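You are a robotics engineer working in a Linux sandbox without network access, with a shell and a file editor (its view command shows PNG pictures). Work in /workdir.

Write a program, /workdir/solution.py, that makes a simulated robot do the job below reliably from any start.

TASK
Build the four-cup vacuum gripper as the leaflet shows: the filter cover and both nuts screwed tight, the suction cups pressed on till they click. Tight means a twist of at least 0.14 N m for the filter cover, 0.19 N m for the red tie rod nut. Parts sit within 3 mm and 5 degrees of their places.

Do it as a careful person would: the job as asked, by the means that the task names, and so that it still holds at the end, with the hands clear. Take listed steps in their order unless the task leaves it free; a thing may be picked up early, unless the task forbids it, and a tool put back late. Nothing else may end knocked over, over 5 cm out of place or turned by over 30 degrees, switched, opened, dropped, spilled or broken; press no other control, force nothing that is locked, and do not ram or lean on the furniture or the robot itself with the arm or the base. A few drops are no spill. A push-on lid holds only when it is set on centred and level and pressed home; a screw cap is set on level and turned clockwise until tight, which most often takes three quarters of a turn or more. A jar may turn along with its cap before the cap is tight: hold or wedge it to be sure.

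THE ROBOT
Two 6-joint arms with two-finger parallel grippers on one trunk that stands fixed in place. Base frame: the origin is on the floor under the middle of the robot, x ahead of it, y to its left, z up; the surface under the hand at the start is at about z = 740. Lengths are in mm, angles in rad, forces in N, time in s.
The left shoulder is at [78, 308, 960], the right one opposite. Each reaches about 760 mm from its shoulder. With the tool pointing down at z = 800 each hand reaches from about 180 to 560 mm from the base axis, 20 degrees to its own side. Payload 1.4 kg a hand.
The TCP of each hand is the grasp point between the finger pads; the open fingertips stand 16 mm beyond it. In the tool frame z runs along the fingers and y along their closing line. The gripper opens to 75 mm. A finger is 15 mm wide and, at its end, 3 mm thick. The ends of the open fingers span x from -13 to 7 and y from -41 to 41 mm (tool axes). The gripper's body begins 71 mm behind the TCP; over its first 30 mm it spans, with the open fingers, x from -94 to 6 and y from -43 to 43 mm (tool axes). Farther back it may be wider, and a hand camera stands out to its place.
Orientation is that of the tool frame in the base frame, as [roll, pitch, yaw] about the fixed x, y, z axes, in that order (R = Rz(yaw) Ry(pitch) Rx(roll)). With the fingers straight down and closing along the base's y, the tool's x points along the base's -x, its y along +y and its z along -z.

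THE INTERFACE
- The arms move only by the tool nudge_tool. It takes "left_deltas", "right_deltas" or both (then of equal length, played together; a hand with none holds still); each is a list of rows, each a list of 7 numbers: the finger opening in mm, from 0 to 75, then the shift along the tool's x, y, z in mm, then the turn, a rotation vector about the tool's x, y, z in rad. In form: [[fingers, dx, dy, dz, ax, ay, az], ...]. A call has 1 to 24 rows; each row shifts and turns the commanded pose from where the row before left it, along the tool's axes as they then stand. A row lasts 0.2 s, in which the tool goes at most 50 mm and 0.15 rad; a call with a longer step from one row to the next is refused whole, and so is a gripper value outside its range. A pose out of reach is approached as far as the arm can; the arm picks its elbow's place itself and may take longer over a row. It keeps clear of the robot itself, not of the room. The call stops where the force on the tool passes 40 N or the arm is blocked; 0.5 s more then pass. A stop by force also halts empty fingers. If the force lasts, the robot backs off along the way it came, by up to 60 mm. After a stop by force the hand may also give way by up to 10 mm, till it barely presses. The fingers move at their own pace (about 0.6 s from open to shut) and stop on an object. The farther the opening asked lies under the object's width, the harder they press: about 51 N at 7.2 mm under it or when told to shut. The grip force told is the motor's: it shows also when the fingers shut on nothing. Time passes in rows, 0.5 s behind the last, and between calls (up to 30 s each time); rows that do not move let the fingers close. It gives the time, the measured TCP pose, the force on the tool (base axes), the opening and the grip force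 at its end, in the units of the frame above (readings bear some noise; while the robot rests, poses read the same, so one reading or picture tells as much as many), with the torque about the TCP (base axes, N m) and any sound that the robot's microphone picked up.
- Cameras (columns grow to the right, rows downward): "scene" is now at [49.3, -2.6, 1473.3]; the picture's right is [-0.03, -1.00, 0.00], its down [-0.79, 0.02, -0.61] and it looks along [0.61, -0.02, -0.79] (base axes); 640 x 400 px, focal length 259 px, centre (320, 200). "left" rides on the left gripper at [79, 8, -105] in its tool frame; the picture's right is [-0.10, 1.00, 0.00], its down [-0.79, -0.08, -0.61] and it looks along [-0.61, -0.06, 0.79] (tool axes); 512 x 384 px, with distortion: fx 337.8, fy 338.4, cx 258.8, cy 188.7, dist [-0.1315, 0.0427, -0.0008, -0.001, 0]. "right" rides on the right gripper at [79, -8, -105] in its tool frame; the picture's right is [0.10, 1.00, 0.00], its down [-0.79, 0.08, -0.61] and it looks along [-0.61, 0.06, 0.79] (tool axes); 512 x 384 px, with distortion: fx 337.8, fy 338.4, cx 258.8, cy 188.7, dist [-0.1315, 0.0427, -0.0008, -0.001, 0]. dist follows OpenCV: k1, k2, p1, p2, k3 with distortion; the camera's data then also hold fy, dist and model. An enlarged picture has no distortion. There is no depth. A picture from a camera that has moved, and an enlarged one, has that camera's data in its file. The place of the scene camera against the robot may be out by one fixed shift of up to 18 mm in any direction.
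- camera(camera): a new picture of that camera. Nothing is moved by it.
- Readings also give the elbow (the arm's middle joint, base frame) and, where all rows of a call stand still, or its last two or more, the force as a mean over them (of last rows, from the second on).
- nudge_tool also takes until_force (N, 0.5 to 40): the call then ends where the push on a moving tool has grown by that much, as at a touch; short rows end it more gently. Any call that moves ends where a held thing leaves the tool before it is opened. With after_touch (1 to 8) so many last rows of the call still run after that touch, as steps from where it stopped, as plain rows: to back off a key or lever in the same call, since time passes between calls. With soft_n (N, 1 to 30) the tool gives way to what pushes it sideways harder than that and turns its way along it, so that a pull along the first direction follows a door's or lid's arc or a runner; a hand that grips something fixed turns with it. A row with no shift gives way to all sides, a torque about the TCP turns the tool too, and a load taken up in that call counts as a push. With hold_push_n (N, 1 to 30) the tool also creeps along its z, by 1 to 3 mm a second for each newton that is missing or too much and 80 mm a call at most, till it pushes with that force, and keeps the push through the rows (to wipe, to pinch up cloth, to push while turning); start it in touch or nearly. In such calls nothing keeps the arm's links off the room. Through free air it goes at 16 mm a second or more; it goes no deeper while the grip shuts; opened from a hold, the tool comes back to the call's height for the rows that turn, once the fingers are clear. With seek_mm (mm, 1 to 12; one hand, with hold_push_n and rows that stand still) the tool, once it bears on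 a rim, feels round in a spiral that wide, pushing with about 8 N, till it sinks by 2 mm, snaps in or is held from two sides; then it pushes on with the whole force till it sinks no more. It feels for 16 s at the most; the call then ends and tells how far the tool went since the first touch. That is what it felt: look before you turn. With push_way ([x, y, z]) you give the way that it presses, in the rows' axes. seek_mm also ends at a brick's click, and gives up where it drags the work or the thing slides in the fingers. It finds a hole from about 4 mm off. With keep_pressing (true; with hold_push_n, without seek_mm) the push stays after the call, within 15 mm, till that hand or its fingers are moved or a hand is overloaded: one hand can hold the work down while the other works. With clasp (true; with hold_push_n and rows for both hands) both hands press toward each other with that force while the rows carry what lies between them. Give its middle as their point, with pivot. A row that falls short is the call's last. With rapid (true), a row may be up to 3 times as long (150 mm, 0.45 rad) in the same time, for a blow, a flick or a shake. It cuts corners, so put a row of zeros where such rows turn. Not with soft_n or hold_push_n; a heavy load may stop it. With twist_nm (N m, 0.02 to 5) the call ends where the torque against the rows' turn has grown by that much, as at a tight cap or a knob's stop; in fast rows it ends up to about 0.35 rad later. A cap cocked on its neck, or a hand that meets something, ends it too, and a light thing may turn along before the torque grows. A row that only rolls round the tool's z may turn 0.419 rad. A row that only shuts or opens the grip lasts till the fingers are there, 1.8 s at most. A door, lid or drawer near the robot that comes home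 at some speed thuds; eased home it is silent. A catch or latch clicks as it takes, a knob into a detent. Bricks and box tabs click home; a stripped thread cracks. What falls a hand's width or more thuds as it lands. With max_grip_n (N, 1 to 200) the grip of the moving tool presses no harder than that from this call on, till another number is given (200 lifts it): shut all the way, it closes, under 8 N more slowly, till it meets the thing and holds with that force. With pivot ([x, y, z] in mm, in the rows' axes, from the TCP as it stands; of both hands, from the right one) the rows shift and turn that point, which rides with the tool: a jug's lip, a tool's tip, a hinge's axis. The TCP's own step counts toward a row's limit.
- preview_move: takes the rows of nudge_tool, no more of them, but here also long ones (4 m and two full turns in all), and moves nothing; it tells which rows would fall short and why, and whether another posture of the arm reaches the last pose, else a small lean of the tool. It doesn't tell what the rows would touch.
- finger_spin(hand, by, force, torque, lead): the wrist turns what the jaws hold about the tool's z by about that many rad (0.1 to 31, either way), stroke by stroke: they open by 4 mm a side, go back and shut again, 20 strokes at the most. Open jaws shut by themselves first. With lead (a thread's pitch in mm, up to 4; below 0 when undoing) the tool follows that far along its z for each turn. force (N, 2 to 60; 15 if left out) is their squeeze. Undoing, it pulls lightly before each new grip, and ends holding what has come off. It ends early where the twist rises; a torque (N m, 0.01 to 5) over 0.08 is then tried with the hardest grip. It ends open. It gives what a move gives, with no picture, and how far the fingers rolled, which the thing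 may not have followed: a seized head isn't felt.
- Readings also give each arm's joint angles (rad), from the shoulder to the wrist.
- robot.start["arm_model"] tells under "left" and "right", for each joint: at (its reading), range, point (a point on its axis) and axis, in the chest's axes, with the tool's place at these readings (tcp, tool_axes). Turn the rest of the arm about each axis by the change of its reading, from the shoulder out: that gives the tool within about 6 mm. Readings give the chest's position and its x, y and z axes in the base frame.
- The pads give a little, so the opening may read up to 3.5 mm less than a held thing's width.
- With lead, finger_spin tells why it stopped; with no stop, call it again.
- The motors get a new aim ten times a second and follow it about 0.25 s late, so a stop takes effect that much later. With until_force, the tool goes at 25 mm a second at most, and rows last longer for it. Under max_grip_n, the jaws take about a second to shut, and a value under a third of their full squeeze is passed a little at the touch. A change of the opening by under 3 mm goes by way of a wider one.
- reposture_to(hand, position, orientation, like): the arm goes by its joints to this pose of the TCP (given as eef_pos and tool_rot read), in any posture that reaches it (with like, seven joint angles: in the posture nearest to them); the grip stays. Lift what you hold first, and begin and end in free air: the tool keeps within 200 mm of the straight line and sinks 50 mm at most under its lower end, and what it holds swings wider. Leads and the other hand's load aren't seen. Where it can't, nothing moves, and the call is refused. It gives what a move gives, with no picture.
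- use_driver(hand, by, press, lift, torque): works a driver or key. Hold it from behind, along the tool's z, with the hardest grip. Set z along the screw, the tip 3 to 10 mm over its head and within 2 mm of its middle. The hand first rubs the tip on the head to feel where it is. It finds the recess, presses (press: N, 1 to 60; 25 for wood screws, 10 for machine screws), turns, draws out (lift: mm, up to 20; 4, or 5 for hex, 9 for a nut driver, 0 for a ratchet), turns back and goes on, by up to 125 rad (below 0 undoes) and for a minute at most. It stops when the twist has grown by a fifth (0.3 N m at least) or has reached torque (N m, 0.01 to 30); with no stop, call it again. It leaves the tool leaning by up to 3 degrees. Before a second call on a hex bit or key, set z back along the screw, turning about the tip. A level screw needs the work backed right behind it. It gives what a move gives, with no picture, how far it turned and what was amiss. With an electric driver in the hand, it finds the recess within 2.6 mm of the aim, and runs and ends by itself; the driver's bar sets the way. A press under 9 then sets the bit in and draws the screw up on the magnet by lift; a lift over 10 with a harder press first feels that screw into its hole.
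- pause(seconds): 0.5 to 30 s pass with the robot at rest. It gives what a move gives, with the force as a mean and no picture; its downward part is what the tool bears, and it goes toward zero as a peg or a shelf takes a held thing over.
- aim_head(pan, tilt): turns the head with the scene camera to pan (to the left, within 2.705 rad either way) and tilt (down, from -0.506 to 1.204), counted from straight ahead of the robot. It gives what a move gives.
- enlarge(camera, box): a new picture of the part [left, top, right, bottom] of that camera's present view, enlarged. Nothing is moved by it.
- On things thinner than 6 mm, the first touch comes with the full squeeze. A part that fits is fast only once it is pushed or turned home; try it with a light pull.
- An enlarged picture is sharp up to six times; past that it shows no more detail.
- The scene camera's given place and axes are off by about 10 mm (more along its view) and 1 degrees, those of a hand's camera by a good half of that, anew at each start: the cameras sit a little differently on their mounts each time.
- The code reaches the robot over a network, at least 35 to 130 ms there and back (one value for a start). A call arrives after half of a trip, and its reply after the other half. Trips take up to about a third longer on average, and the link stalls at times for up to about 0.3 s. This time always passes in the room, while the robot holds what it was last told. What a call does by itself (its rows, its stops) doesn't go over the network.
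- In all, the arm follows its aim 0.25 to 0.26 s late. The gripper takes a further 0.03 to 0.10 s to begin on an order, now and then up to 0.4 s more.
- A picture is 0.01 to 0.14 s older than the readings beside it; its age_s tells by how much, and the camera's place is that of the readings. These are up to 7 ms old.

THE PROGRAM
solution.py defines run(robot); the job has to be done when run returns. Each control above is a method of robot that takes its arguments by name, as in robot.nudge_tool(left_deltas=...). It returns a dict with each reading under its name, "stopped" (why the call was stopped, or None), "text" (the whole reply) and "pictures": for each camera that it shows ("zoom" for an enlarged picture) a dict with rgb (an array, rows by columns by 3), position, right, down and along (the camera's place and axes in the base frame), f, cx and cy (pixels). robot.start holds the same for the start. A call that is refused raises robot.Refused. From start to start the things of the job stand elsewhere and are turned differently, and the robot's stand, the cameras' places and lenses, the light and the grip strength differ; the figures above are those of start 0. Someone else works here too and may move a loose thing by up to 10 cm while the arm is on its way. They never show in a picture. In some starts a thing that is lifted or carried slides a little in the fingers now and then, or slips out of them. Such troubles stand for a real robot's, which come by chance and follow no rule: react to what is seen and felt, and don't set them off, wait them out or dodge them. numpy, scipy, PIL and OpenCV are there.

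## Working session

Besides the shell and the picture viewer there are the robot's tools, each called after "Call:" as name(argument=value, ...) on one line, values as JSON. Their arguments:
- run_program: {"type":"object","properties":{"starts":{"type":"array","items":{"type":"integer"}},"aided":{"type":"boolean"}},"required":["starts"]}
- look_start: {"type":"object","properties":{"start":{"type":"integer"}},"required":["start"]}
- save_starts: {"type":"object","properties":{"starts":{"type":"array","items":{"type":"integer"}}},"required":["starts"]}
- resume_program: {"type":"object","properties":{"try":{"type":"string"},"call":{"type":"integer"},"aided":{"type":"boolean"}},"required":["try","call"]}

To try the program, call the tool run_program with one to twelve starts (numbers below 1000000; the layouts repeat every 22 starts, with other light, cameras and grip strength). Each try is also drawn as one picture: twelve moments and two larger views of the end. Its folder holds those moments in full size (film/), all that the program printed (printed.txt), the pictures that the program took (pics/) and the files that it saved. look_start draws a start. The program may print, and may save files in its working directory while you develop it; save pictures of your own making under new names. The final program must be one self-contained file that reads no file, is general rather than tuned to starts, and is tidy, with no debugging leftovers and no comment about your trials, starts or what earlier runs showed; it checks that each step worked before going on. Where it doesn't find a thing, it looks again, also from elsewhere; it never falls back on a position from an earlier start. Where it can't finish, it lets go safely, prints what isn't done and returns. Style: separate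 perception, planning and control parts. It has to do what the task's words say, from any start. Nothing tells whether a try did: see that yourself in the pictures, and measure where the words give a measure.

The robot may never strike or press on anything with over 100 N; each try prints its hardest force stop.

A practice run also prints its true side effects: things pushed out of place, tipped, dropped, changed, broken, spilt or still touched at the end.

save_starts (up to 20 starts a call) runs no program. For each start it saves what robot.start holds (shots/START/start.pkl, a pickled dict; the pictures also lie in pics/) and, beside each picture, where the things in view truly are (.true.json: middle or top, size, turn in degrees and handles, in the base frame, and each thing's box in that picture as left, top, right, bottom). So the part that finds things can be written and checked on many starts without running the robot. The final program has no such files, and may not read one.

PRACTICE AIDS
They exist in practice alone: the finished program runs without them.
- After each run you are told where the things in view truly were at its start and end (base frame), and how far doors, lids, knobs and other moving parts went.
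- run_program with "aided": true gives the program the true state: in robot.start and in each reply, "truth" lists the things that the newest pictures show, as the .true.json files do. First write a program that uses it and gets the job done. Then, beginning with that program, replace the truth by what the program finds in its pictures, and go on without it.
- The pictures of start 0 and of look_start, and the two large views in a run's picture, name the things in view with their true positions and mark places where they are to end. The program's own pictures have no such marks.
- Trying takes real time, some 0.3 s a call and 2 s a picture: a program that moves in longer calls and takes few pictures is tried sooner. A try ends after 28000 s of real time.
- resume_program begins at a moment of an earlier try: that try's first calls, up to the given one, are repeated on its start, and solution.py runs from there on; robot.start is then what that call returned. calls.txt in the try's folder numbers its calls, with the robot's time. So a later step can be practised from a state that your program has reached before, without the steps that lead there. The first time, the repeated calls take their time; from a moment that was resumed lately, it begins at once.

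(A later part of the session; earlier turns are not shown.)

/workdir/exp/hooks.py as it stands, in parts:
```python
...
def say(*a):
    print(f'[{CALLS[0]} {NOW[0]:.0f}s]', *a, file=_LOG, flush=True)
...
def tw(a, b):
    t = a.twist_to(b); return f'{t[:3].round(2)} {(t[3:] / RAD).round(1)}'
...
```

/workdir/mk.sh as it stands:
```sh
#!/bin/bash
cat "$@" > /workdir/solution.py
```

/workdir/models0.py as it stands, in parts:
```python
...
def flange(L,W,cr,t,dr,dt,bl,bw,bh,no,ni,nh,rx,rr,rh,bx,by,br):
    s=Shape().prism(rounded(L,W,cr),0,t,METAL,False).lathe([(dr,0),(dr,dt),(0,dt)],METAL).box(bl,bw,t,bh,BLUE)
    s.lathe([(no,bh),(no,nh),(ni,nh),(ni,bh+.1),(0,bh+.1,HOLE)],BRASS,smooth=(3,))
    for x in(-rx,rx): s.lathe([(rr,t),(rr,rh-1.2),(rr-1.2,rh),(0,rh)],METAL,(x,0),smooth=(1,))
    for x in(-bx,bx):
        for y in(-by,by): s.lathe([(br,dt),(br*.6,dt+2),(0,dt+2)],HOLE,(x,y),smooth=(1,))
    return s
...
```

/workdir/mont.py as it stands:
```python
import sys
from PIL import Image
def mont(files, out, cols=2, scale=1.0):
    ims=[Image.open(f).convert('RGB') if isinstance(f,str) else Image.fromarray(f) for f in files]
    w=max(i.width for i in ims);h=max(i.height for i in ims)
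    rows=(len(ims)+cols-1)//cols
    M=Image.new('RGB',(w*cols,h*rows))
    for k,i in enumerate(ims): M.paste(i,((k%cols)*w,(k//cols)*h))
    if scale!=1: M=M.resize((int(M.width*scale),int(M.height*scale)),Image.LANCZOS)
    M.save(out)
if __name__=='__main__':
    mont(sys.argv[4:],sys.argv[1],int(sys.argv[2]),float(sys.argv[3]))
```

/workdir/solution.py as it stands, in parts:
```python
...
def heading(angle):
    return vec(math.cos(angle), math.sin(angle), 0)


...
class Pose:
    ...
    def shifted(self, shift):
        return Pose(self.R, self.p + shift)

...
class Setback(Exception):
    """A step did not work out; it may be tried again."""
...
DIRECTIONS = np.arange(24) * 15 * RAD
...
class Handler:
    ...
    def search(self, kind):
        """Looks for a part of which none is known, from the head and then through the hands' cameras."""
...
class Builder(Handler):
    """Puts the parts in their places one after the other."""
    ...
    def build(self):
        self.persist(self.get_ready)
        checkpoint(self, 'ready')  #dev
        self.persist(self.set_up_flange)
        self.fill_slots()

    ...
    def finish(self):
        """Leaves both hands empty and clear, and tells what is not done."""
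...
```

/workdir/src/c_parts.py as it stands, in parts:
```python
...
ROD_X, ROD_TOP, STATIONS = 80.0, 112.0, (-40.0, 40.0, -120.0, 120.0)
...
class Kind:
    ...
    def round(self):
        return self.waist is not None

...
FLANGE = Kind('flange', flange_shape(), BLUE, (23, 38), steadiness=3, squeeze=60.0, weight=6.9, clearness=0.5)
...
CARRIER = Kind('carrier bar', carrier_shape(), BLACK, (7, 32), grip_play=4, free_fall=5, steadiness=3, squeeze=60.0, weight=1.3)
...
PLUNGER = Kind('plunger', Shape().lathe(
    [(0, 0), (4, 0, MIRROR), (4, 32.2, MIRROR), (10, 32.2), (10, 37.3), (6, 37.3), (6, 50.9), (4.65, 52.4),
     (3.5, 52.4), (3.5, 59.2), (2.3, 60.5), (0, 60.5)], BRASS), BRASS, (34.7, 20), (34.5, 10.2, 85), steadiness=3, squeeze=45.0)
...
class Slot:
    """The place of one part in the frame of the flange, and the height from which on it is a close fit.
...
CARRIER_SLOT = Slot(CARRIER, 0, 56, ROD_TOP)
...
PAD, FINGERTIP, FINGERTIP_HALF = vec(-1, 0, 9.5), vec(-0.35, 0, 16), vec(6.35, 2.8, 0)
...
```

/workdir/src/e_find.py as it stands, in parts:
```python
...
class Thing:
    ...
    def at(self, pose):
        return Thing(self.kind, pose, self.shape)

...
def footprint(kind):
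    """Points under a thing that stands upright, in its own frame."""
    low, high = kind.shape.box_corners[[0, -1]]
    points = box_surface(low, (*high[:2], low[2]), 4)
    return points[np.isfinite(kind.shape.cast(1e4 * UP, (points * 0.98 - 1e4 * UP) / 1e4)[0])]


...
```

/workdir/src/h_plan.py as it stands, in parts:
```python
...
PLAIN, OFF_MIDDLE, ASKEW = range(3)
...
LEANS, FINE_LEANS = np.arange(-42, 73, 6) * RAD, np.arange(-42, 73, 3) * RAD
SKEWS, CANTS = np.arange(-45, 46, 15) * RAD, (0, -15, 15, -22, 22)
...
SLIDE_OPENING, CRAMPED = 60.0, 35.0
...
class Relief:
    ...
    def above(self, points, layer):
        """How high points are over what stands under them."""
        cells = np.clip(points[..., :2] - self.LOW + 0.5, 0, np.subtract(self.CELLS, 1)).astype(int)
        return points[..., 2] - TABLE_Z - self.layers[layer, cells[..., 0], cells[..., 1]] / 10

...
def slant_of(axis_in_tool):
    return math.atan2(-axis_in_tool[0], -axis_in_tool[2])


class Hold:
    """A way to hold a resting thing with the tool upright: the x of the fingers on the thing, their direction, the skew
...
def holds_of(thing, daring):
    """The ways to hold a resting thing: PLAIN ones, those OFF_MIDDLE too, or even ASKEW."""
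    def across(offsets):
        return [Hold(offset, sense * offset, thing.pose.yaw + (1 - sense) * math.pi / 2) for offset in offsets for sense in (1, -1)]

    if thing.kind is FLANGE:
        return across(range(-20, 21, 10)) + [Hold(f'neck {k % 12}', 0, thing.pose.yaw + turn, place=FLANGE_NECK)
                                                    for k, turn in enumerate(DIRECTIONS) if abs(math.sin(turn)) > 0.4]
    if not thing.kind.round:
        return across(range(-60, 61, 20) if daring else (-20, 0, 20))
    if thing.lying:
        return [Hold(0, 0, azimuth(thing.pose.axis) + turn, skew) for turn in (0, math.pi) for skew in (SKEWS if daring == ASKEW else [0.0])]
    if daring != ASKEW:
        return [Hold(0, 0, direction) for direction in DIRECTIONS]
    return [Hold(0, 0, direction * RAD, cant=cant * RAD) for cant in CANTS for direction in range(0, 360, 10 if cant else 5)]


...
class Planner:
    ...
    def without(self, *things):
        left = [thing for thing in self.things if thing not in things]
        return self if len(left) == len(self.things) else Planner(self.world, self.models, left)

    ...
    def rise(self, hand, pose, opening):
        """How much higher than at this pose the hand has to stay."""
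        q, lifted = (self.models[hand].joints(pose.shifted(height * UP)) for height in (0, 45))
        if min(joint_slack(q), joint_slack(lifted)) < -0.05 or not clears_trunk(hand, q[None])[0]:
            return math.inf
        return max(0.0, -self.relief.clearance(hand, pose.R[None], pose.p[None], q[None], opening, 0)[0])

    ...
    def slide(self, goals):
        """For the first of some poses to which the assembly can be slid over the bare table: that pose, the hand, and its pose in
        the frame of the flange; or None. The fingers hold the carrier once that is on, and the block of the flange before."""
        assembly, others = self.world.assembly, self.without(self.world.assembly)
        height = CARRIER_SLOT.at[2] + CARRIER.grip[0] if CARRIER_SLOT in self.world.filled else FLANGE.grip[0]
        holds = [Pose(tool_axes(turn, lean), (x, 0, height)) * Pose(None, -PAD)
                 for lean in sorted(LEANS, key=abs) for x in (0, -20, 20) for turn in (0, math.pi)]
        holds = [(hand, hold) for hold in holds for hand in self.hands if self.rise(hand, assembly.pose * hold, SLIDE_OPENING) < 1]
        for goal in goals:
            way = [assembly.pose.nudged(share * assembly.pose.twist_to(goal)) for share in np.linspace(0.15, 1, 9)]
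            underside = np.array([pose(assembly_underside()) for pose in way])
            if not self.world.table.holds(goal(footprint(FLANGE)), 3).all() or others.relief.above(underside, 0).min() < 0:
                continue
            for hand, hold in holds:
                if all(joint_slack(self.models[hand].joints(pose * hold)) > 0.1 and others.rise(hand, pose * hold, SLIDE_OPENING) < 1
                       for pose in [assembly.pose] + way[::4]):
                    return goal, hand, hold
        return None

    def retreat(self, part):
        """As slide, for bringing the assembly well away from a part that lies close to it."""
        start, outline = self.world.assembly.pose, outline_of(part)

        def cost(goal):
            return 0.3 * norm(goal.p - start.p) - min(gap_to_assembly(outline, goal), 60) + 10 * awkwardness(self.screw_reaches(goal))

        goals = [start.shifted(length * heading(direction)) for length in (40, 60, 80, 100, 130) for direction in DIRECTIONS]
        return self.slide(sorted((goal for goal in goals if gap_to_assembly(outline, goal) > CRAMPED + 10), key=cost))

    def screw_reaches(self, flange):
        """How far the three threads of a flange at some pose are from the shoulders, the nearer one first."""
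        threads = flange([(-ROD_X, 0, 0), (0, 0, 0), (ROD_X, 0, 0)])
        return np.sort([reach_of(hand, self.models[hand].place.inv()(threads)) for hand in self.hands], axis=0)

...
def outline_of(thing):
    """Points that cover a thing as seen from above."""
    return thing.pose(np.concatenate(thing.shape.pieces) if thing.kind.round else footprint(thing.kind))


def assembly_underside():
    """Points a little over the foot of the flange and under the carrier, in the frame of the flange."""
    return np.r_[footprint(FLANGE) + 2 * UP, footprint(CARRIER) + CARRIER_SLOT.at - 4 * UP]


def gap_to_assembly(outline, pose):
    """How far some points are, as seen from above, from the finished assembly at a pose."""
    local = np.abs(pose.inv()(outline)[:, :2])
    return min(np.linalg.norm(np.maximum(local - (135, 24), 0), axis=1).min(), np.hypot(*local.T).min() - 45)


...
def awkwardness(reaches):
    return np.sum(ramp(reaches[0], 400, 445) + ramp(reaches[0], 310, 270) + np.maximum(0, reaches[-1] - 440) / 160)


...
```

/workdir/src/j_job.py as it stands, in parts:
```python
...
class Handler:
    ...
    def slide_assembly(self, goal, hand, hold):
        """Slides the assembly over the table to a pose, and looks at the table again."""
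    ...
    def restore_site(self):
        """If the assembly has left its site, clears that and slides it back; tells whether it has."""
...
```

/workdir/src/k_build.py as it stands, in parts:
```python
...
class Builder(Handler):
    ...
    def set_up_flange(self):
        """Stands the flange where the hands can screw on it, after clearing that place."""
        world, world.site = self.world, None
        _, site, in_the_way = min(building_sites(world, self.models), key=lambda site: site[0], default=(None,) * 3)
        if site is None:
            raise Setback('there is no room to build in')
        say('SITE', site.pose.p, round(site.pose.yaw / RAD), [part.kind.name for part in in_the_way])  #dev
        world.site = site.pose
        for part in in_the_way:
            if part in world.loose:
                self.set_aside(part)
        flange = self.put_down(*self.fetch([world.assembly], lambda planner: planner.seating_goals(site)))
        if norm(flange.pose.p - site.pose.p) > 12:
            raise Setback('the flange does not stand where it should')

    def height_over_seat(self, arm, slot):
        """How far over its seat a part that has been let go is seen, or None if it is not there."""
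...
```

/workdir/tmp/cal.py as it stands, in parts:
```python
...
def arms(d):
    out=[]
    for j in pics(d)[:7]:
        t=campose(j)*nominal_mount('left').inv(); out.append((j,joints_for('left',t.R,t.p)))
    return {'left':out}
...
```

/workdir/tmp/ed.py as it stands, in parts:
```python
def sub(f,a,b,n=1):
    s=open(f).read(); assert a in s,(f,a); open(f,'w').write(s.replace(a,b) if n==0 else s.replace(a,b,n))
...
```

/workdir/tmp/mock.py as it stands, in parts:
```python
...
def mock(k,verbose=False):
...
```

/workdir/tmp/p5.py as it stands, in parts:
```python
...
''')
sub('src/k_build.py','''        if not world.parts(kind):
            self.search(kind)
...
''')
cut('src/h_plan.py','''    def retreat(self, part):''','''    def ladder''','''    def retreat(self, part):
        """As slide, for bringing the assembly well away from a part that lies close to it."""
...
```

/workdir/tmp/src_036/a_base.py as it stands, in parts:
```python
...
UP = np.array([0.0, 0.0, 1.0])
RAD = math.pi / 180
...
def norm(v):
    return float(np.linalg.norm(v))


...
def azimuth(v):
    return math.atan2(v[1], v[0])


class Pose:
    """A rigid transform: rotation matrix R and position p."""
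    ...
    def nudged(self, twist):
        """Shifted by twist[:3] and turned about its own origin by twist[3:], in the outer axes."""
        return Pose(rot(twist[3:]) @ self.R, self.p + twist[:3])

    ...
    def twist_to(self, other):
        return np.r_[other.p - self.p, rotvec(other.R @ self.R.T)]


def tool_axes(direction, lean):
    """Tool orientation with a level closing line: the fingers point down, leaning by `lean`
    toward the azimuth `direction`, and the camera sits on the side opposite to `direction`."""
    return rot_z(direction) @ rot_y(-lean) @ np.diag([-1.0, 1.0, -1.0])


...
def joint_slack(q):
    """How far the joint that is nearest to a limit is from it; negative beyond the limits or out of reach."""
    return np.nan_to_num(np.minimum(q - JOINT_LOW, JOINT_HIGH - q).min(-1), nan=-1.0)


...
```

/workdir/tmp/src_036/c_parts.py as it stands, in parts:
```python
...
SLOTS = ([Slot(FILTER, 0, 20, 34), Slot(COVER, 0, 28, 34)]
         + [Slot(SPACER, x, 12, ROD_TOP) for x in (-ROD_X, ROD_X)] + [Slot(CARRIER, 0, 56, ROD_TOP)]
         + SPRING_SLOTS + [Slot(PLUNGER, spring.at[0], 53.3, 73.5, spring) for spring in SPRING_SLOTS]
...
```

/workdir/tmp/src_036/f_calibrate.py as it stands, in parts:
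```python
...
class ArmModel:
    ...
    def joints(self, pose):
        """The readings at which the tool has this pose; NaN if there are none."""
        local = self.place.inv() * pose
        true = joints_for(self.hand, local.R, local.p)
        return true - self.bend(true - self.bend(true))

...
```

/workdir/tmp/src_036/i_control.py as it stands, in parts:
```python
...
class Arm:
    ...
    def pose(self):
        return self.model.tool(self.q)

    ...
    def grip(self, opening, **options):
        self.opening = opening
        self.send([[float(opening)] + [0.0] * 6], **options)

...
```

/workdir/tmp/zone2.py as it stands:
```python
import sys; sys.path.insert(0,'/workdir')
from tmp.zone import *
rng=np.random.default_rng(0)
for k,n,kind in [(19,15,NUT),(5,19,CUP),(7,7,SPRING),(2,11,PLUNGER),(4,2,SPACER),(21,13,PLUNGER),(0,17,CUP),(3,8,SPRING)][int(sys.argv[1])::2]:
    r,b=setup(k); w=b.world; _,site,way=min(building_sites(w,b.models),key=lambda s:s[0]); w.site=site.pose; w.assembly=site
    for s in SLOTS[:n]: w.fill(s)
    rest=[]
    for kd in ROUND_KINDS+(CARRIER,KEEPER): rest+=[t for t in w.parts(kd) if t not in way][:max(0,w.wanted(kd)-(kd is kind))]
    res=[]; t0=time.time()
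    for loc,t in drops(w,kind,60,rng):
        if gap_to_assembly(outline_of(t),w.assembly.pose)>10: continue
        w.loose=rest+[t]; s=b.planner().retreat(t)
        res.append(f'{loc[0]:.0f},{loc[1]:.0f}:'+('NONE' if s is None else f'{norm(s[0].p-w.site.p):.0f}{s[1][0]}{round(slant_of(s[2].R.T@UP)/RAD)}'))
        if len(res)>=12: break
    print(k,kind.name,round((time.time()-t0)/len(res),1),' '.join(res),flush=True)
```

```bash
cd /workdir && cat src/c_parts.py; cat tmp/zone.py
```

```text
# ======================================================================================
# The kit: its parts, its two boards, the places of the leaflet, and the robot's own shape
# ======================================================================================

TABLE_Z = 740.0
ROD_X, ROD_TOP, STATIONS = 80.0, 112.0, (-40.0, 40.0, -120.0, 120.0)
BOARD_SIZE, BOARD_TOP = vec(280, 240), 8.0
GROUNDS = (TABLE_Z, TABLE_Z + BOARD_TOP)


class Kind:
    """A sort of thing; a round one has its foot at the origin and its axis along z.

    grip         (z, width) of the place where it is held from its top; side_grip, low_grip: from its side, from its foot
    grip_play    how far above that place the fingers may hold it
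    free_fall    how far above its seat it may be let go
    waist        (z, height above the ground, tilt) of the point that it rests about when it lies on its side
    steadiness   how far it may be tilted and still settle upright
    torque       the twist from which on it counts as tight, if it has a thread
    squeeze      the force that it is held with
    weight       in N, where it bends the arm
    clearness    the share of its edges that agree at the least when it is rightly seen between the fingers
    """

    def __init__(self, name, shape, material, grip=None, waist=None, reversible=False, low_grip=None, side_grip=None,
                 grip_play=3.5, free_fall=3.5, steadiness=12, torque=0.0, squeeze=20.0, weight=0.0, clearness=0.55):
        self.name, self.shape, self.material, self.waist, self.reversible = name, shape, material, waist, reversible
        self.grip, self.side_grip, self.low_grip = grip, side_grip or grip, low_grip or side_grip or grip
        self.grip_play, self.free_fall = grip_play, free_fall
        self.steadiness, self.topple_cost, self.torque = steadiness * RAD, 0.5 * (steadiness < 5), torque
        self.squeeze, self.weight, self.clearness = squeeze, weight, clearness
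        self.height = float(shape.extremes[:, 2].max())

    @property
    def round(self):
        return self.waist is not None

    def grip_place(self, slant):
        """Where it is held by fingers at this angle to its axis."""
        return self.grip if abs(slant) < 57 * RAD else self.side_grip if abs(slant) < 117 * RAD else self.low_grip

    def upright(self, spot, yaw=0.0):
        return Pose(rot_z(yaw), spot)

    def inverted(self, spot):
        return Pose(rot_y(math.pi), spot + self.height * UP)

    def lying(self, spot, yaw):
        z, height, tilt = self.waist
        R = rot_z(yaw) @ rot_y(tilt * RAD)
        return Pose(R, spot + height * UP - z * R[:, 2])


def flange_shape():
    plate = [(88 + 12 * math.cos(a), 13 + 12 * math.sin(a)) for a in np.linspace(0, 90, 5) * RAD]
    quarter = plate + [(52 * math.cos(a), 52 * math.sin(a)) for a in np.linspace(28.7, 90, 9) * RAD]
    half = quarter + [(-x, y) for x, y in quarter[-2::-1]]
    rim = half + [(-x, -y) for x, y in half]
    shape = Shape().block([(sx * x, sy * y, z) for x, y in plate for sx in (1, -1) for sy in (1, -1) for z in (0, 12)], METAL)
    shape.lathe([(52, 0), (52, 12), (0, 12)], METAL, smooth=(0, 1)).box(72, 38, 12, 28, BLUE)
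    shape.lines += [((*a, z), (*b, z)) for a, b in zip(rim, rim[1:] + rim[:1]) for z in (0, 12)]
    shape.lathe([(11.8, 28), (11.8, 34), (10.2, 34), (9, 32.7), (9, 28.1, HOLE), (0, 28.1, HOLE)], BRASS, smooth=(2, 4))
    for x in (-ROD_X, ROD_X):
        shape.lathe([(4, 12), (4, 101), (4.3, 101), (4.3, 110.5), (3, ROD_TOP), (0, ROD_TOP)], MIRROR, (x, 0), smooth=(1, 2, 3))
    for at in itertools.product((-25, 25), (-35, 35)):
        shape.lathe([(3.5, 12), (2.1, 14), (0, 14)], HOLE, at, smooth=(1,))
    return shape


def carrier_shape():
    shape = Shape().box(270, 32, 0, 10, BLACK)
    for x in (-ROD_X, ROD_X):
        shape.lathe([(11, 10), (11, 36), (4.6, 36), (0, 36)], BLACK, (x, 0))
    for x in STATIONS:
        shape.lathe([(6.45, 10), (6.45, 17.5), (5.6, 17.5), (4.35, 16.1), (0, 16, HOLE)], BRASS, (x, 0), smooth=(2,))
    return shape


def keeper_shape():
    shape = Shape().box(270, 28, 0, 8, METAL)
    for x in (-ROD_X, ROD_X) + STATIONS:
        shape.bore(x, 6.8 if x in STATIONS else 4.7, 8)
    return shape


def board_shape(material, pegs, sockets=()):
    shape = Shape().box(*BOARD_SIZE, 0, BOARD_TOP, material)
    for x, y, radius, top in pegs:
        shape.lathe([(radius, BOARD_TOP), (radius, top), (0, top)], METAL, (x, y))
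    for at in sockets:
        shape.lathe([(9.5, BOARD_TOP), (9.5, 26), (4.5, 26), (0, 26, HOLE)], METAL, at)
    return shape


def leaflet_shape():
    sheet = Pose(rot_y(25 * RAD))([(0, -212, 1), (0, 212, 1), (0, 212, 305), (0, -212, 305)])
    shape = Shape().block(np.r_[sheet, sheet + (3, 0, -1)], PAPER)
    shape.lines += [(sheet[k - 1], sheet[k]) for k in range(4)]
    return shape


PEG_ROWS = (-87, -29, 29, 87)
BOARDS = [Kind('green board', board_shape(GREEN, [(100, -80, 3.3, 22), (40, -80, 3.3, 22), (-20, -80, 3.3, 18)]), GREEN),
          Kind('beige board', board_shape(BEIGE, [(35, y, 6, 13) for y in PEG_ROWS] + [(-30, y, 3, 14) for y in PEG_ROWS]
                                          + [(-92, y, 3.3, 18) for y in (-40, 40)], [(100, y) for y in PEG_ROWS]), BEIGE)]
LEAFLET = Kind('leaflet', leaflet_shape(), PAPER)
FLANGE = Kind('flange', flange_shape(), BLUE, (23, 38), steadiness=3, squeeze=60.0, weight=6.9, clearness=0.5)
FLANGE_NECK = (35, 23.6)
CARRIER = Kind('carrier bar', carrier_shape(), BLACK, (7, 32), grip_play=4, free_fall=5, steadiness=3, squeeze=60.0, weight=1.3)
CARRIER_FALLS = vec(-101, 101, 180) * RAD
KEEPER = Kind('keeper bar', keeper_shape(), METAL, (7, 28), grip_play=4, free_fall=5, steadiness=3, squeeze=60.0, weight=0.8)
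FILTER = Kind('filter element', Shape().lathe(
    [(0, 0, HOLE), (4, 0, HOLE), (7.7, 0), (7.7, 2), (8.35, 2), (8.35, 24), (7.7, 24), (7.7, 26), (4, 26), (0, 26, HOLE)],
    WHITE, smooth=(3, 4, 5, 6)), WHITE, (22, 16.2), (13, 8.2, 90), reversible=True)
COVER = Kind('filter cover', Shape().lathe(
    [(0, 0), (12.4, 0, HOLE), (15.5, 0), (15.5, 3), (15.9, 3), (15.9, 18.5), (15.5, 18.5), (15.3, 21), (13.5, 23.5), (0, 23.5)],
    BRASS, smooth=(3, 4, 5, 6, 7)), BRASS, (15, 31.5), (11, 15.8, 90), torque=0.14)
SPACER = Kind('spacer', Shape().lathe(
    [(0, 0), (4.5, 0, HOLE), (10.9, 0), (10.9, 44, MIRROR), (5.75, 44), (4.5, 42.9), (0, 42.9, HOLE)],
    METAL), METAL, (36, 21.6), (22, 10.9, 90), reversible=True, free_fall=20, steadiness=6, clearness=0.43)
SPRING = Kind('spring', Shape().lathe(
    [(6.95, 1), (8.7, 1), (8.7, 19), (6.95, 19), (6.95, 1)], WIRE, smooth=(0, 4)), WIRE, (13, 17.4), (10, 8.7, 90),
    reversible=True, squeeze=45.0, clearness=0.3)
PLUNGER = Kind('plunger', Shape().lathe(
    [(0, 0), (4, 0, MIRROR), (4, 32.2, MIRROR), (10, 32.2), (10, 37.3), (6, 37.3), (6, 50.9), (4.65, 52.4),
     (3.5, 52.4), (3.5, 59.2), (2.3, 60.5), (0, 60.5)], BRASS), BRASS, (34.7, 20), (34.5, 10.2, 85), steadiness=3, squeeze=45.0)
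NUT = Kind('nut', Shape().lathe(
    [(0, 0), (4.3, 0, HOLE), (9, 0), (9, 3), (7.5, 3), (7.5, 18.7), (12.8, 18.7), (12.8, 30.2), (12, 31), (0, 31)],
    RED, smooth=(7,)), RED, (25, 25.2), (19, 12.7, 85), low_grip=(3, 18), torque=0.19, clearness=0.43)
CUP = Kind('suction cup', Shape().lathe(
    [(0, 0), (3.7, 0, HOLE), (9, 0), (9, 10.2), (8, 11.2), (13.5, 15), (8.1, 18), (16, 23.9), (15.7, 25), (0, 23)],
    TEAL, smooth=(4, 6)), TEAL, (21, 32), (15, 12.9, 72), low_grip=(13.5, 27), clearness=0.5)


class Slot:
    """The place of one part in the frame of the flange, and the height from which on it is a close fit.
    A part that has slid down a rod or snapped on is captive: it cannot fall off. A plunger rests on a spring,
    which stands higher than its mouth by `rim`; without the spring it sinks by as much."""

    def __init__(self, kind, x, z, mouth, spring=None):
        self.kind, self.at, self.depth, self.captive = kind, vec(x, 0, z), mouth - z, mouth >= ROD_TOP
        self.spring, self.rim = spring, spring.at[2] + SPRING.height - mouth if spring else 0.0


CARRIER_SLOT = Slot(CARRIER, 0, 56, ROD_TOP)
SPRING_SLOTS = [Slot(SPRING, x, 66, 73.5) for x in STATIONS]
SLOTS = ([Slot(FILTER, 0, 20, 34), Slot(COVER, 0, 28, 34)]
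         + [Slot(SPACER, x, 12, ROD_TOP) for x in (-ROD_X, ROD_X)] + [CARRIER_SLOT]
         + SPRING_SLOTS + [Slot(PLUNGER, spring.at[0], 53.3, 73.5, spring) for spring in SPRING_SLOTS]
         + [Slot(KEEPER, 0, 92, ROD_TOP)] + [Slot(NUT, x, 100, ROD_TOP) for x in (-ROD_X, ROD_X)]
         + [Slot(CUP, x, 105.7, 113.8) for x in STATIONS])

PAD, FINGERTIP, FINGERTIP_HALF = vec(-1, 0, 9.5), vec(-0.35, 0, 16), vec(6.35, 2.8, 0)

# Sections through a finger, in the tool frame: z, near x, far x, thickness, and how far the inner
# face falls back at the near and at the far edge.
FINGER = [(16, 6, -6.7, 2.8, 0, 0), (-11, 6.1, -28.9, 7.6, 0, 0.7), (-44.5, 6.3, -60.6, 21.7, 2, 3.2),
          (-52, 7, -96, 27, 2.5, 4), (-72, 7, -96, 27, 2.5, 4)]


def trunk_shape():
    """The plate that the arms stand on, and their shoulders, a little larger than they are."""
    shape = Shape().block(list(itertools.product((-75, 175), (-415, 415), (860, 885))), BLACK)
    for hand in SIDE:
        shape.lathe([(70, 885), (70, 1020), (0, 1020)], BLACK, shoulder(hand)[:2])
    return shape


def nominal_mount(hand):
    s = SIDE[hand]
    axes = np.array([[-0.097 * s, 0.995, 0], [-0.787, -0.077 * s, -0.612], [-0.609, -0.06 * s, 0.791]])
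    return Pose(Rotation.from_matrix(axes.T).as_matrix(), (79, 8 * s, -105))


def finger_sections(opening, side, margin=0.0):
    return [[(x, side * (opening / 2 + y), z + margin)
             for x, y in ((near + margin, inner - margin), (near + margin, thick + margin),
                          (far - margin, thick + margin), (far - margin, back - margin))]
            for z, near, far, thick, inner, back in FINGER]


def finger_shape(opening, sections=3, margin=0.0):
    """Both fingers in the tool frame, with those of their edges that stand out in the hand's picture."""
    shape = Shape()
    for side in (-1, 1):
        corners = finger_sections(opening, side, margin)[:sections]
        for a, b in zip(corners, corners[1:]):
            shape.block(a + b, BLACK)
            shape.lines += [(a[1], b[1]), (a[3], b[3])]
        shape.lines += [(corners[0][0], corners[0][1]), (corners[0][0], corners[0][3])]
    return shape


def hand_shape(opening, margin):
    """All of the hand that hides things from its camera."""
    rack = list(itertools.product((-96, 7 + margin), (-70, 70), (-59 + margin, -90)))
    return finger_shape(opening, len(FINGER), margin).block(rack, BLACK)
import sys; sys.path.insert(0,'/workdir')
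from tmp.mock import *
def scene(k,n):
    r,b=setup(k); w=b.world; _,site,_=min(building_sites(w,b.models),key=lambda s:s[0]); w.site=site.pose; w.assembly=site; w.loose=[]
    for s in SLOTS[:n]: w.fill(s)
    return r,b,w
def drops(w,kind,count,rng):
    P=Planner(w,{},w.boards); pts=[]
    while len(pts)<count:
        loc=vec(rng.uniform(-160,160),rng.uniform(-85,85),0); t=Thing(kind,kind.lying(w.assembly.pose(loc),rng.uniform(0,6.28)))
        o=w.assembly.pose.inv()(outline_of(t))
        if (np.hypot(o[:,0],o[:,1])<52).any() or ((np.abs(o[:,0])<100)&(np.abs(o[:,1])<25)).any() or P.relief.above(outline_of(t),0).min()<-1 or not w.table.holds(t.middle,5): continue
        pts.append((loc,t))
    return pts
if __name__=='__main__':
  rng=np.random.default_rng(0)
  for k,n,kind in [(19,15,NUT),(5,18,CUP),(7,7,SPRING),(2,11,PLUNGER),(4,2,SPACER)][int(sys.argv[1])::2]:
    r,b,w=scene(k,n); res=[]
    for loc,t in drops(w,kind,60,rng):
        w.loose=[t]; P=b.planner(); res.append((loc,bool(P.taking_grips(t) or P.taking_grips(t,ASKEW))))
    print(k,kind.name,np.mean([ok for _,ok in res]).round(2),'bad:',' '.join(f'{l[0]:.0f},{l[1]:.0f}' for l,ok in res if not ok),flush=True)
```

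```bash
cd /workdir && ./mk.sh src/*.py exp/hooks.py && cat dev.py | head -40; cat py; (./py tmp/mock.py 0 1 2 3 4 5 6 7 8 9 > tmp/o1.txt 2>&1 &) ; ./py tmp/mock.py 10 11 12 13 14 15 16 17 18 19 > tmp/o2.txt 2>&1; sleep 15; cut -c1-220 tmp/o1.txt tmp/o2.txt
```

```text
import sys,pickle,glob,os,time
import numpy as np
np.set_printoptions(precision=2,suppress=True,linewidth=200)
for _f in sorted(glob.glob('/workdir/src/*.py')):
    exec(compile(open(_f).read(),_f,'exec'),globals())
from mont import mont
def load(run): return pickle.load(open(f'/workdir/runs/{run}/log.pkl','rb'))
def readpose(r,h): return Pose(Rotation.from_euler('xyz', r[h+'_tool_rot']).as_matrix(), r[h+'_eef_pos'])
def readq(r,h): return np.delete(np.array(r[h+'_joint angles']),2)
def campose(p): return Pose(Rotation.from_matrix(np.c_[p['right'],p['down'],p['along']]).as_matrix(),p['position'])
def draw(view,bodies,others=(),z=1,g=.8,im=None,col=(255,0,255)):
    if im is None:
        im=(255*np.clip(view.rgb/np.percentile(view.rgb,99.5),0,1)**g).astype(np.uint8); im=cv2.resize(im,None,fx=z,fy=z,interpolation=cv2.INTER_CUBIC)
    if bodies:
        o=Outline(view,bodies,others,3)
        for p in (o.pixels+.5)*z-.5: im[int(round(p[1])),int(round(p[0]))]=col
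    return im
import io
_h=open('/workdir/exp/hooks.py').read()
exec(_h[_h.index('KINDS = {'):_h.index('def resumed')])
def rec(f):
    d=pickle.load(open(f,'rb')); w=restore_world(World(0),d['state']); a=d['state']['arms'][d['hand']]; m=restore_model(ArmModel(d['hand']),a)
    v=View(d['picture'],Pose(*d['pose']),a['balance'],[(hand_shape(d['width'],0.7),m.mount.inv())])
    return w,m,v,d,_T(a['load'])
#!/bin/bash
cd /workdir; PYTHONPATH=/workdir:$PYTHONPATH OMP_NUM_THREADS=1 OPENBLAS_NUM_THREADS=1 exec python3 "$@"
0 left 0 sim 948 cpu 31 legs 27 maxcost 2.4 | SITE [306.62  16.8  740.  ] 90 ['filter cover', 'spring']
1 left 0 sim 1043 cpu 35 legs 29 maxcost 4.1 | SITE [387.45 124.44 740.  ] 80 ['spacer', 'spacer']
2 left 0 sim 985 cpu 23 legs 29 maxcost 2.2 | SITE [352.93  33.26 740.  ] 60 ['filter cover']
3 left 0 sim 927 cpu 19 legs 26 maxcost 2.3 | SITE [369.11 -25.93 740.  ] 80 ['nut']
4 left 0 sim 1025 cpu 27 legs 30 maxcost 5.4 | SITE [385.72  15.74 740.  ] 80 ['suction cup', 'spacer', 'spring']
5 left 0 sim 921 cpu 18 legs 25 maxcost 1.8 | SITE [411.12  51.98 740.  ] 90 []
6 left 0 sim 909 cpu 20 legs 25 maxcost 3.1 | SITE [437.04 203.44 740.  ] 80 []
7 left 0 sim 963 cpu 22 legs 27 maxcost 2.3 | SITE [347.37 128.16 740.  ] 90 []
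8 left 0 sim 1007 cpu 25 legs 29 maxcost 3.6 | SITE [320.34  64.78 740.  ] 80 ['suction cup', 'suction cup']
9 left 0 sim 1037 cpu 30 legs 30 maxcost 3.5 | SITE [359.04  64.6  740.  ] 70 ['filter cover', 'nut']
10 left 0 sim 884 cpu 27 legs 24 maxcost 1.0 | SITE [405.35 183.89 740.  ] 100 []
11 left 0 sim 955 cpu 34 legs 27 maxcost 2.6 | SITE [321.73  44.2  740.  ] 90 ['suction cup', 'nut']
12 left 0 sim 1034 cpu 23 legs 29 maxcost 2.3 | SITE [362.42 126.03 740.  ] 70 []
13 left 0 sim 1000 cpu 22 legs 28 maxcost 3.8 | SITE [315.15  75.79 740.  ] 70 ['spacer']
14 left 0 sim 963 cpu 27 legs 27 maxcost 3.2 | SITE [379.61 -91.88 740.  ] 120 ['suction cup']
15 left 0 sim 1117 cpu 27 legs 32 maxcost 4.0 | SITE [396.47  69.46 740.  ] 60 ['suction cup', 'filter cover', 'spacer']
16 left 0 sim 1078 cpu 28 legs 30 maxcost 3.5 | SITE [397.74 154.71 740.  ] 90 []
17 left 0 sim 925 cpu 20 legs 25 maxcost 2.5 | SITE [384.73 -21.68 740.  ] 110 ['spacer']
18 left 0 sim 946 cpu 20 legs 26 maxcost 2.7 | SITE [403.95  94.34 740.  ] 80 ['filter cover']
19 left 0 sim 961 cpu 23 legs 28 maxcost 2.4 | SITE [440.12 197.6  740.  ] 100 []
```

```bash
cd /workdir && cat tmp/ed.py && cp -r src tmp/src_037 && (time ./py tmp/zone.py 0 > tmp/o1.txt 2>&1 &) ; ./py tmp/zone.py 1 > tmp/o2.txt 2>&1; sleep 10; cat tmp/o1.txt tmp/o2.txt
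cat > tmp/e1.py <<'E'
from tmp.ed import *
f='src/h_plan.py'
sub(f,"""        return [Hold(0, 0, azimuth(thing.pose.axis) + turn, skew) for turn in (0, math.pi) for skew in (SKEWS if daring == ASKEW else [0.0])]
""","""        slants = [(skew, 0) for skew in SKEWS] + [(0, cant * RAD) for cant in CANTS[1:]] if daring == ASKEW else [(0, 0)]
        return [Hold(0, 0, azimuth(thing.pose.axis) + turn, skew, cant=cant) for turn in (0, math.pi) for skew, cant in slants]
""")
E
./py tmp/e1.py; (./py tmp/zone.py 0 > tmp/o1.txt 2>&1 &) ; ./py tmp/zone.py 1 > tmp/o2.txt 2>&1; sleep 10; cat tmp/o1.txt tmp/o2.txt
```

```text
def sub(f,a,b,n=1):
    s=open(f).read(); assert a in s,(f,a); open(f,'w').write(s.replace(a,b) if n==0 else s.replace(a,b,n))
def cut(f,a,b,new):
    s=open(f).read(); i=s.index(a); j=s.index(b,i) if b else len(s); open(f,'w').write(s[:i]+new+s[j:])
19 nut 0.95 bad: -141,-20 120,-5 -124,-16
7 spring 0.85 bad: -116,-32 -126,-8 -136,9 49,-43 -122,-12 -23,-62 -101,-44 -120,20 -81,46
4 spacer 1.0 bad: 
5 suction cup 0.93 bad: -57,50 -119,38 -116,-32 55,44
2 plunger 0.8 bad: -136,9 118,-31 -62,-46 -123,29 -114,42 -23,-62 -120,20 -133,27 39,-52 123,13 131,-16 -133,-9
19 nut 0.97 bad: 120,-5 -124,-16
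7 spring 0.87 bad: -116,-32 -126,-8 -136,9 49,-43 -122,-12 -23,-62 -120,20 -81,46
5 suction cup 0.95 bad: -119,38 -116,-32 55,44
2 plunger 0.82 bad: -136,9 118,-31 -123,29 -114,42 -23,-62 -120,20 -133,27 39,-52 123,13 131,-16 -133,-9
real	0m21.187s
user	0m20.977s
sys	0m0.120s
```

```bash
cd /workdir && cp tmp/src_037/h_plan.py src/h_plan.py && cat > tmp/e1.py <<'E'
from tmp.ed import *
f='src/h_plan.py'
cut(f,'''        the frame of the flange; or None. The fingers hold the carrier''','''        holds = [(hand, hold) for hold in holds for hand''','''        the frame of the flange; or None. The fingers hold one of the bars once they are on, and the block of the flange before."""
        assembly, others = self.world.assembly, self.without(self.world.assembly)
        heights = [slot.at[2] + slot.kind.grip[0] for slot in self.world.filled if not slot.kind.round] or [FLANGE.grip[0]]
        holds = [Pose(tool_axes(turn, lean), (x, 0, height)) * Pose(None, -PAD)
                 for height in heights for lean in sorted(LEANS, key=abs) for x in (0, -15, 15) for turn in (0, math.pi)]
''')
sub(f,"""        return self.slide(sorted((goal for goal in goals if gap_to_assembly(outline, goal) > CRAMPED + 10), key=cost))""",
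"""        least = gap_to_assembly(outline, start) + 20
        return self.slide(sorted((goal for goal in goals if gap_to_assembly(outline, goal) > least), key=cost))""")
sub('src/c_parts.py',"CARRIER_SLOT = Slot(CARRIER, 0, 56, ROD_TOP)\n","")
sub('src/c_parts.py',"+ [CARRIER_SLOT]","+ [Slot(CARRIER, 0, 56, ROD_TOP)]")
sub('src/c_parts.py',"SPRING_SLOTS = [","CARRIER_SLOT = Slot(CARRIER, 0, 56, ROD_TOP)\nSPRING_SLOTS = [")
sub('src/c_parts.py',"+ [Slot(CARRIER, 0, 56, ROD_TOP)]","+ [CARRIER_SLOT]")
sub('tmp/zone2.py',"(21,13,PLUNGER)","(9,13,PLUNGER)")
sub('tmp/zone2.py',"""f'{norm(s[0].p-w.site.p):.0f}{s[1][0]}{round(slant_of(s[2].R.T@UP)/RAD)}'))""","""f'{norm(s[0].p-w.site.p):.0f}{s[1][0]}{round(slant_of(s[2].R.T@UP)/RAD)}g{gap_to_assembly(outline_of(t),s[0]):.0f}z{s[2](PAD)[2]:.0f}'))""")
E
./py tmp/e1.py; (./py tmp/zone2.py 0 > tmp/o1.txt 2>&1 &) ; ./py tmp/zone2.py 1 > tmp/o2.txt 2>&1; sleep 10; cat tmp/o1.txt tmp/o2.txt
```

```text
19 nut 0.3 -120,29:80l0g31z63 154,32:100l6g65z63 125,-46:60l6g64z63 95,-46:60l6g61z63 -126,22:80l0g38z63 144,-7:100l6g76z63 -147,39:80l0g60z63 -151,37:60l0g60z63 124,-47:60l6g62z63 147,-22:80l6g68z63 -157,-23:100l6g60z63 -141,-20:100l6g61z63
7 spring 0.2 -136,-43:130l0g47z63 -116,-32:130l0g64z63 -126,-8:100l0g55z63 -86,42:60l0g64z63 108,44:100l0g63z63 55,44:60l0g60z63 34,-52:130l0g32z63 -136,9:80l0g53z63 -23,58:60l0g60z63 -156,-3:80l0g45z63 49,-43:130l0g40z63 -70,39:60l0g63z63
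4 spacer 0.2 -155,-22:80r12g40z23 -102,46:60r12g58z23 -160,22:60r12g59z23 -133,-9:60r12g25z23 -160,-3:60r12g26z23 -130,-44:NONE -108,-35:NONE -121,31:80r12g62z23 -67,49:40r12g48z23 -136,31:40r12g40z23 -153,11:40r12g34z23 -135,-20:NONE
0 suction cup 0.3 132,17:80l12g62z63 135,45:60l12g60z63 -145,27:60l12g52z63 -135,30:80l12g67z63 52,-49:130l12g40z63 -56,-43:130l12g37z63 -122,-21:80l12g49z63 -112,-46:100l12g63z63 -89,-50:130l12g70z63 151,12:60l12g59z63 115,45:60l12g64z63 115,36:80l12g58z63
5 suction cup 0.3 -120,29:130l0g59z99 -126,22:130l0g67z99 -147,39:130l0g60z99 -151,37:130l0g64z99 -157,-23:80l0g65z99 -141,-20:80l0g61z99 7,-70:60l0g68z99 -137,-0:100l0g56z99 -130,13:130l0g75z99 -25,64:60l0g61z99 67,49:60l0g59z99 -57,50:40l0g43z99
2 plunger 0.2 -136,9:80l0g55z63 -156,-3:60l0g55z63 88,56:40l0g49z63 -111,-51:80l0g66z63 118,-31:100l0g63z63 128,-9:80l0g60z63 -62,-46:40l0g47z63 137,-14:80l0g68z63 -133,-30:80l0g60z63 -123,29:80l0g52z63 -114,42:40l0g47z63 -101,-44:80l0g59z63
9 plunger 0.2 141,9:60r0g56z63 -52,45:40l0g46z63 131,-35:80r0g61z63 -160,-3:60l0g53z63 -130,-44:60l0g25z63 109,-19:80r0g29z63 -108,-35:40l0g24z63 -121,31:80l0g61z63 21,-64:40l0g33z63 141,22:80r0g50z63 -153,11:60l0g61z63 -135,-20:40l0g21z63
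3 spring 0.2 130,-14:100r6g49z63 134,36:60r0g59z63 137,-30:60r0g32z63 -150,34:60r0g57z63 -144,27:60r0g55z63 152,13:80r0g56z63 143,-23:60r0g27z63 132,17:80r0g59z63 -65,38:60r0g63z63 135,45:40r0g49z63 -145,27:60r0g53z63 -135,30:80l0g70z63
```

```bash
cd /workdir && cat > exp/e51.py <<'E'

import os, re
def run(robot):
    m = re.search(r'start(\d+)', os.getcwd())
    key = int(m.group(1)) if m else None
    table = {89: (2, 0), 90: (4, 1), 92: (7, 0), 95: (11, 1), 76: (14, 1), 99: (19, 0), 107: (8, 1)}
    stage, back = table.get(key, (None, 0)) if m else (list(table.values()) + [(None, 0)] * 5)[int(10 * sum(robot.start['left_eef_pos'])) % 12]
    say('cwd', os.getcwd(), stage, back)
    class Test(Builder):
        done = False
        def place(self, slot):
            if not self.done and len(self.world.filled) == stage:
                self.done = True
                planner, start = self.planner(), self.world.assembly.pose
                goals = sorted((start.shifted(70 * heading(d)) for d in DIRECTIONS), key=lambda g: awkwardness(planner.screw_reaches(g)))
                slide = planner.slide(goals)
                say('FORCED SLIDE', bool(slide))
                if slide:
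                    self.slide_assembly(*slide)
                    say('after slide', tw(slide[0], self.world.assembly.pose))
                    if back:
                        self.restore_site()
                        say('after back', tw(self.world.site, self.world.assembly.pose))
            return super().place(slot)
    builder = Test(robot)
    try:
        builder.build()
    except Impasse:
        print('This step has failed too often.')
    builder.finish()
E
cat > tmp/m4.py <<'E'
from tmp.mock import *
import tmp.mock as M
for k,stage in [(1,2),(2,4),(4,7),(7,11),(10,14),(11,19)][int(sys.argv[1])::2]:
    class Test(Mock):
        done=False
        def place(self, slot):
            if not self.done and len(self.world.filled) == stage:
                self.done = True
                planner, start = self.planner(), self.world.assembly.pose
                goals = sorted((start.shifted(70 * heading(d)) for d in DIRECTIONS), key=lambda g: awkwardness(planner.screw_reaches(g)))
                slide = planner.slide(goals)
                say('BAD','FORCED', bool(slide))
                if slide:
                    self.arms[slide[1]].fake=32
                    self.slide_assembly(*slide); say('BAD','at',(self.world.assembly.pose.p-start.p).round())
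                    self.restore_site(); say('BAD','at',(self.world.assembly.pose.p-start.p).round())
            return Builder.place(self,slot)
    old=M.Mock; M.Mock=Test; M.mock(k); M.Mock=old
E
(./py tmp/m4.py 0 > tmp/o1.txt 2>&1 &) ; ./py tmp/m4.py 1 > tmp/o2.txt 2>&1; sleep 10; cat tmp/o1.txt tmp/o2.txt | cut -c1-400; ./mk.sh src/*.py exp/hooks.py exp/e51.py; python3 -m py_compile solution.py
```

```text
1 left 0 sim 1095 cpu 26 legs 31 maxcost 4.1 | SITE [387.45 124.44 740.  ] 80 ['spacer', 'spacer'] | BAD FORCED True | BAD at [ -0. -70.   0.] | BAD at [-0. -0.  0.]
4 left 0 sim 1076 cpu 26 legs 32 maxcost 5.4 | SITE [385.72  15.74 740.  ] 80 ['suction cup', 'spacer', 'spring'] | BAD FORCED True | BAD at [  0. -70.   0.] | SETBACK the assembly cannot be brought back to its site
10 left 0 sim 889 cpu 18 legs 24 maxcost 1.0 | SITE [405.35 183.89 740.  ] 100 [] | BAD FORCED True | BAD at [  0. -70.   0.] | SETBACK the assembly cannot be brought back to its site
2 left 0 sim 998 cpu 26 legs 30 maxcost 2.2 | SITE [352.93  33.26 740.  ] 60 ['filter cover'] | BAD FORCED True | BAD at [-18. -68.   0.] | SETBACK the assembly cannot be brought back to its site
7 left 0 sim 1041 cpu 22 legs 29 maxcost 2.3 | SITE [347.37 128.16 740.  ] 90 [] | BAD FORCED True | BAD at [  0. -70.   0.] | BAD at [ 0. -0.  0.]
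11 left 0 sim 1000 cpu 24 legs 29 maxcost 2.6 | SITE [321.73  44.2  740.  ] 90 ['suction cup', 'nut'] | BAD FORCED True | BAD at [  0. -70.   0.] | BAD at [ 0. -0.  0.]
```

```bash
cd /workdir && cat > tmp/m5.py <<'E'
from tmp.mock import *
import tmp.mock as M
for k,stage in [(2,4),(4,7),(10,14)]:
    class Test(Mock):
        done=False
        def place(self, slot):
            if not self.done and len(self.world.filled) == stage:
                self.done = True
                planner, start = self.planner(), self.world.assembly.pose
                goals = sorted((start.shifted(70 * heading(d)) for d in DIRECTIONS), key=lambda g: awkwardness(planner.screw_reaches(g)))
                slide = planner.slide(goals)
                self.arms[slide[1]].fake=32
                self.slide_assembly(*slide)
                w=self.world; P=self.planner(); O=P.without(w.assembly); goal=w.site; hand,hold=slide[1:]
                way = [w.assembly.pose.nudged(share * w.assembly.pose.twist_to(goal)) for share in np.linspace(0.15, 1, 9)]
                sys.stdout.write(str([k, w.assembly.pose.twist_to(goal), w.table.holds(goal(footprint(FLANGE)), 3).all(), O.relief.above(np.array([pose(assembly_underside()) for pose in way]),0).min(), P.rise(hand,w.assembly.pose*hold,60),
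                  [(round(joint_slack(self.models[hand].joints(p*hold)),2), O.rise(hand,p*hold,60)) for p in [w.assembly.pose]+way[::4]], [ (t.kind.name, round(gap_to_assembly(outline_of(t),goal))) for t in w.loose if gap_to_assembly(outline_of(t),goal)<50]])+'\n')
                raise Impasse
            return Builder.place(self,slot)
    old=M.Mock; M.Mock=Test; M.mock(k); M.Mock=old
E
./py tmp/m5.py | cut -c1-600
```

```text
[2, array([18.12, 67.61,  0.  ,  0.  ,  0.  ,  3.14]), np.True_, np.float64(-29.0), np.float64(0.31334124049396905), [(np.float64(0.8), 0.0), (np.float64(0.87), 0.0), (np.float64(0.9), 0.0), (np.float64(0.29), 0.0)], []]
2 left 16 sim 253 cpu 9 legs 8 maxcost 1.8 | SITE [352.93  33.26 740.  ] 60 ['filter cover']
[4, array([ 0.  , 70.  ,  0.  ,  0.  ,  0.  ,  3.14]), np.True_, np.float64(-35.3), 0.0, [(np.float64(0.38), 0.0), (np.float64(0.36), 0.0), (np.float64(0.5), 0.0), (np.float64(0.01), 0.0)], [('plunger', 30)]]
4 left 13 sim 423 cpu 13 legs 13 maxcost 5.4 | SITE [385.72  15.74 740.  ] 80 ['suction cup', 'spacer', 'spring']
[10, array([ 0.  , 70.  ,  0.  ,  0.  ,  0.  ,  3.14]), np.True_, np.float64(-29.0), 0.0, [(np.float64(0.69), 0.0), (np.float64(0.67), 0.0), (np.float64(0.72), 0.0), (np.float64(0.14), 0.0)], []]
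10 left 6 sim 596 cpu 13 legs 18 maxcost 1.0 | SITE [405.35 183.89 740.  ] 100 []
```

```bash
cd /workdir && cat > tmp/e1.py <<'E'
from tmp.ed import *
sub('src/k_build.py',"""            raise Setback('the flange does not stand where it should')
""","""            raise Setback('the flange does not stand where it should')
        world.site = flange.pose
""")
E
./py tmp/e1.py; (./py tmp/m4.py 0 > tmp/o1.txt 2>&1 &) ; ./py tmp/m4.py 1 > tmp/o2.txt 2>&1; sleep 5; cat tmp/o1.txt tmp/o2.txt | cut -c1-400; ./mk.sh src/*.py exp/hooks.py exp/e51.py; python3 -m py_compile solution.py; rm -rf tmp/src_038; cp -r src tmp/src_038
```

```text
1 left 0 sim 1095 cpu 27 legs 31 maxcost 4.1 | SITE [387.45 124.44 740.  ] 80 ['spacer', 'spacer'] | BAD FORCED True | BAD at [ -0. -70.   0.] | BAD at [-0. -0.  0.]
4 left 0 sim 1108 cpu 32 legs 33 maxcost 5.4 | SITE [385.72  15.74 740.  ] 80 ['suction cup', 'spacer', 'spring'] | BAD FORCED True | BAD at [  0. -70.   0.] | BAD at [ 0. -0.  0.]
10 left 0 sim 929 cpu 19 legs 26 maxcost 1.0 | SITE [405.35 183.89 740.  ] 100 [] | BAD FORCED True | BAD at [  0. -70.   0.] | BAD at [ 0. -0.  0.]
2 left 0 sim 1034 cpu 28 legs 31 maxcost 2.2 | SITE [352.93  33.26 740.  ] 60 ['filter cover'] | BAD FORCED True | BAD at [-18. -68.   0.] | BAD at [0. 0. 0.]
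7 left 0 sim 1012 cpu 24 legs 29 maxcost 2.3 | SITE [347.37 128.16 740.  ] 90 [] | BAD FORCED True | BAD at [  0. -70.   0.] | BAD at [ 0. -0.  0.]
11 left 0 sim 1000 cpu 26 legs 29 maxcost 2.6 | SITE [321.73  44.2  740.  ] 90 ['suction cup', 'nut'] | BAD FORCED True | BAD at [  0. -70.   0.] | BAD at [0. 0. 0.]
```

Call:
run_program(starts=[89,90,92,95,76,99,101,102,103,86,113,107], aided=true)

```text
start 89: the simulator could not run this start; take another

start 90: the simulator could not run this start; take another

start 92: the simulator could not run this start; take another

start 95: the simulator could not run this start; take another

start 76: the simulator could not run this start; take another

start 99: the simulator could not run this start; take another

start 101: the simulator could not run this start; take another

start 102: the simulator could not run this start; take another

start 103: the simulator could not run this start; take another

start 86: the simulator could not run this start; take another

start 113: the simulator could not run this start; take another

start 107: the simulator could not run this start; take another
```

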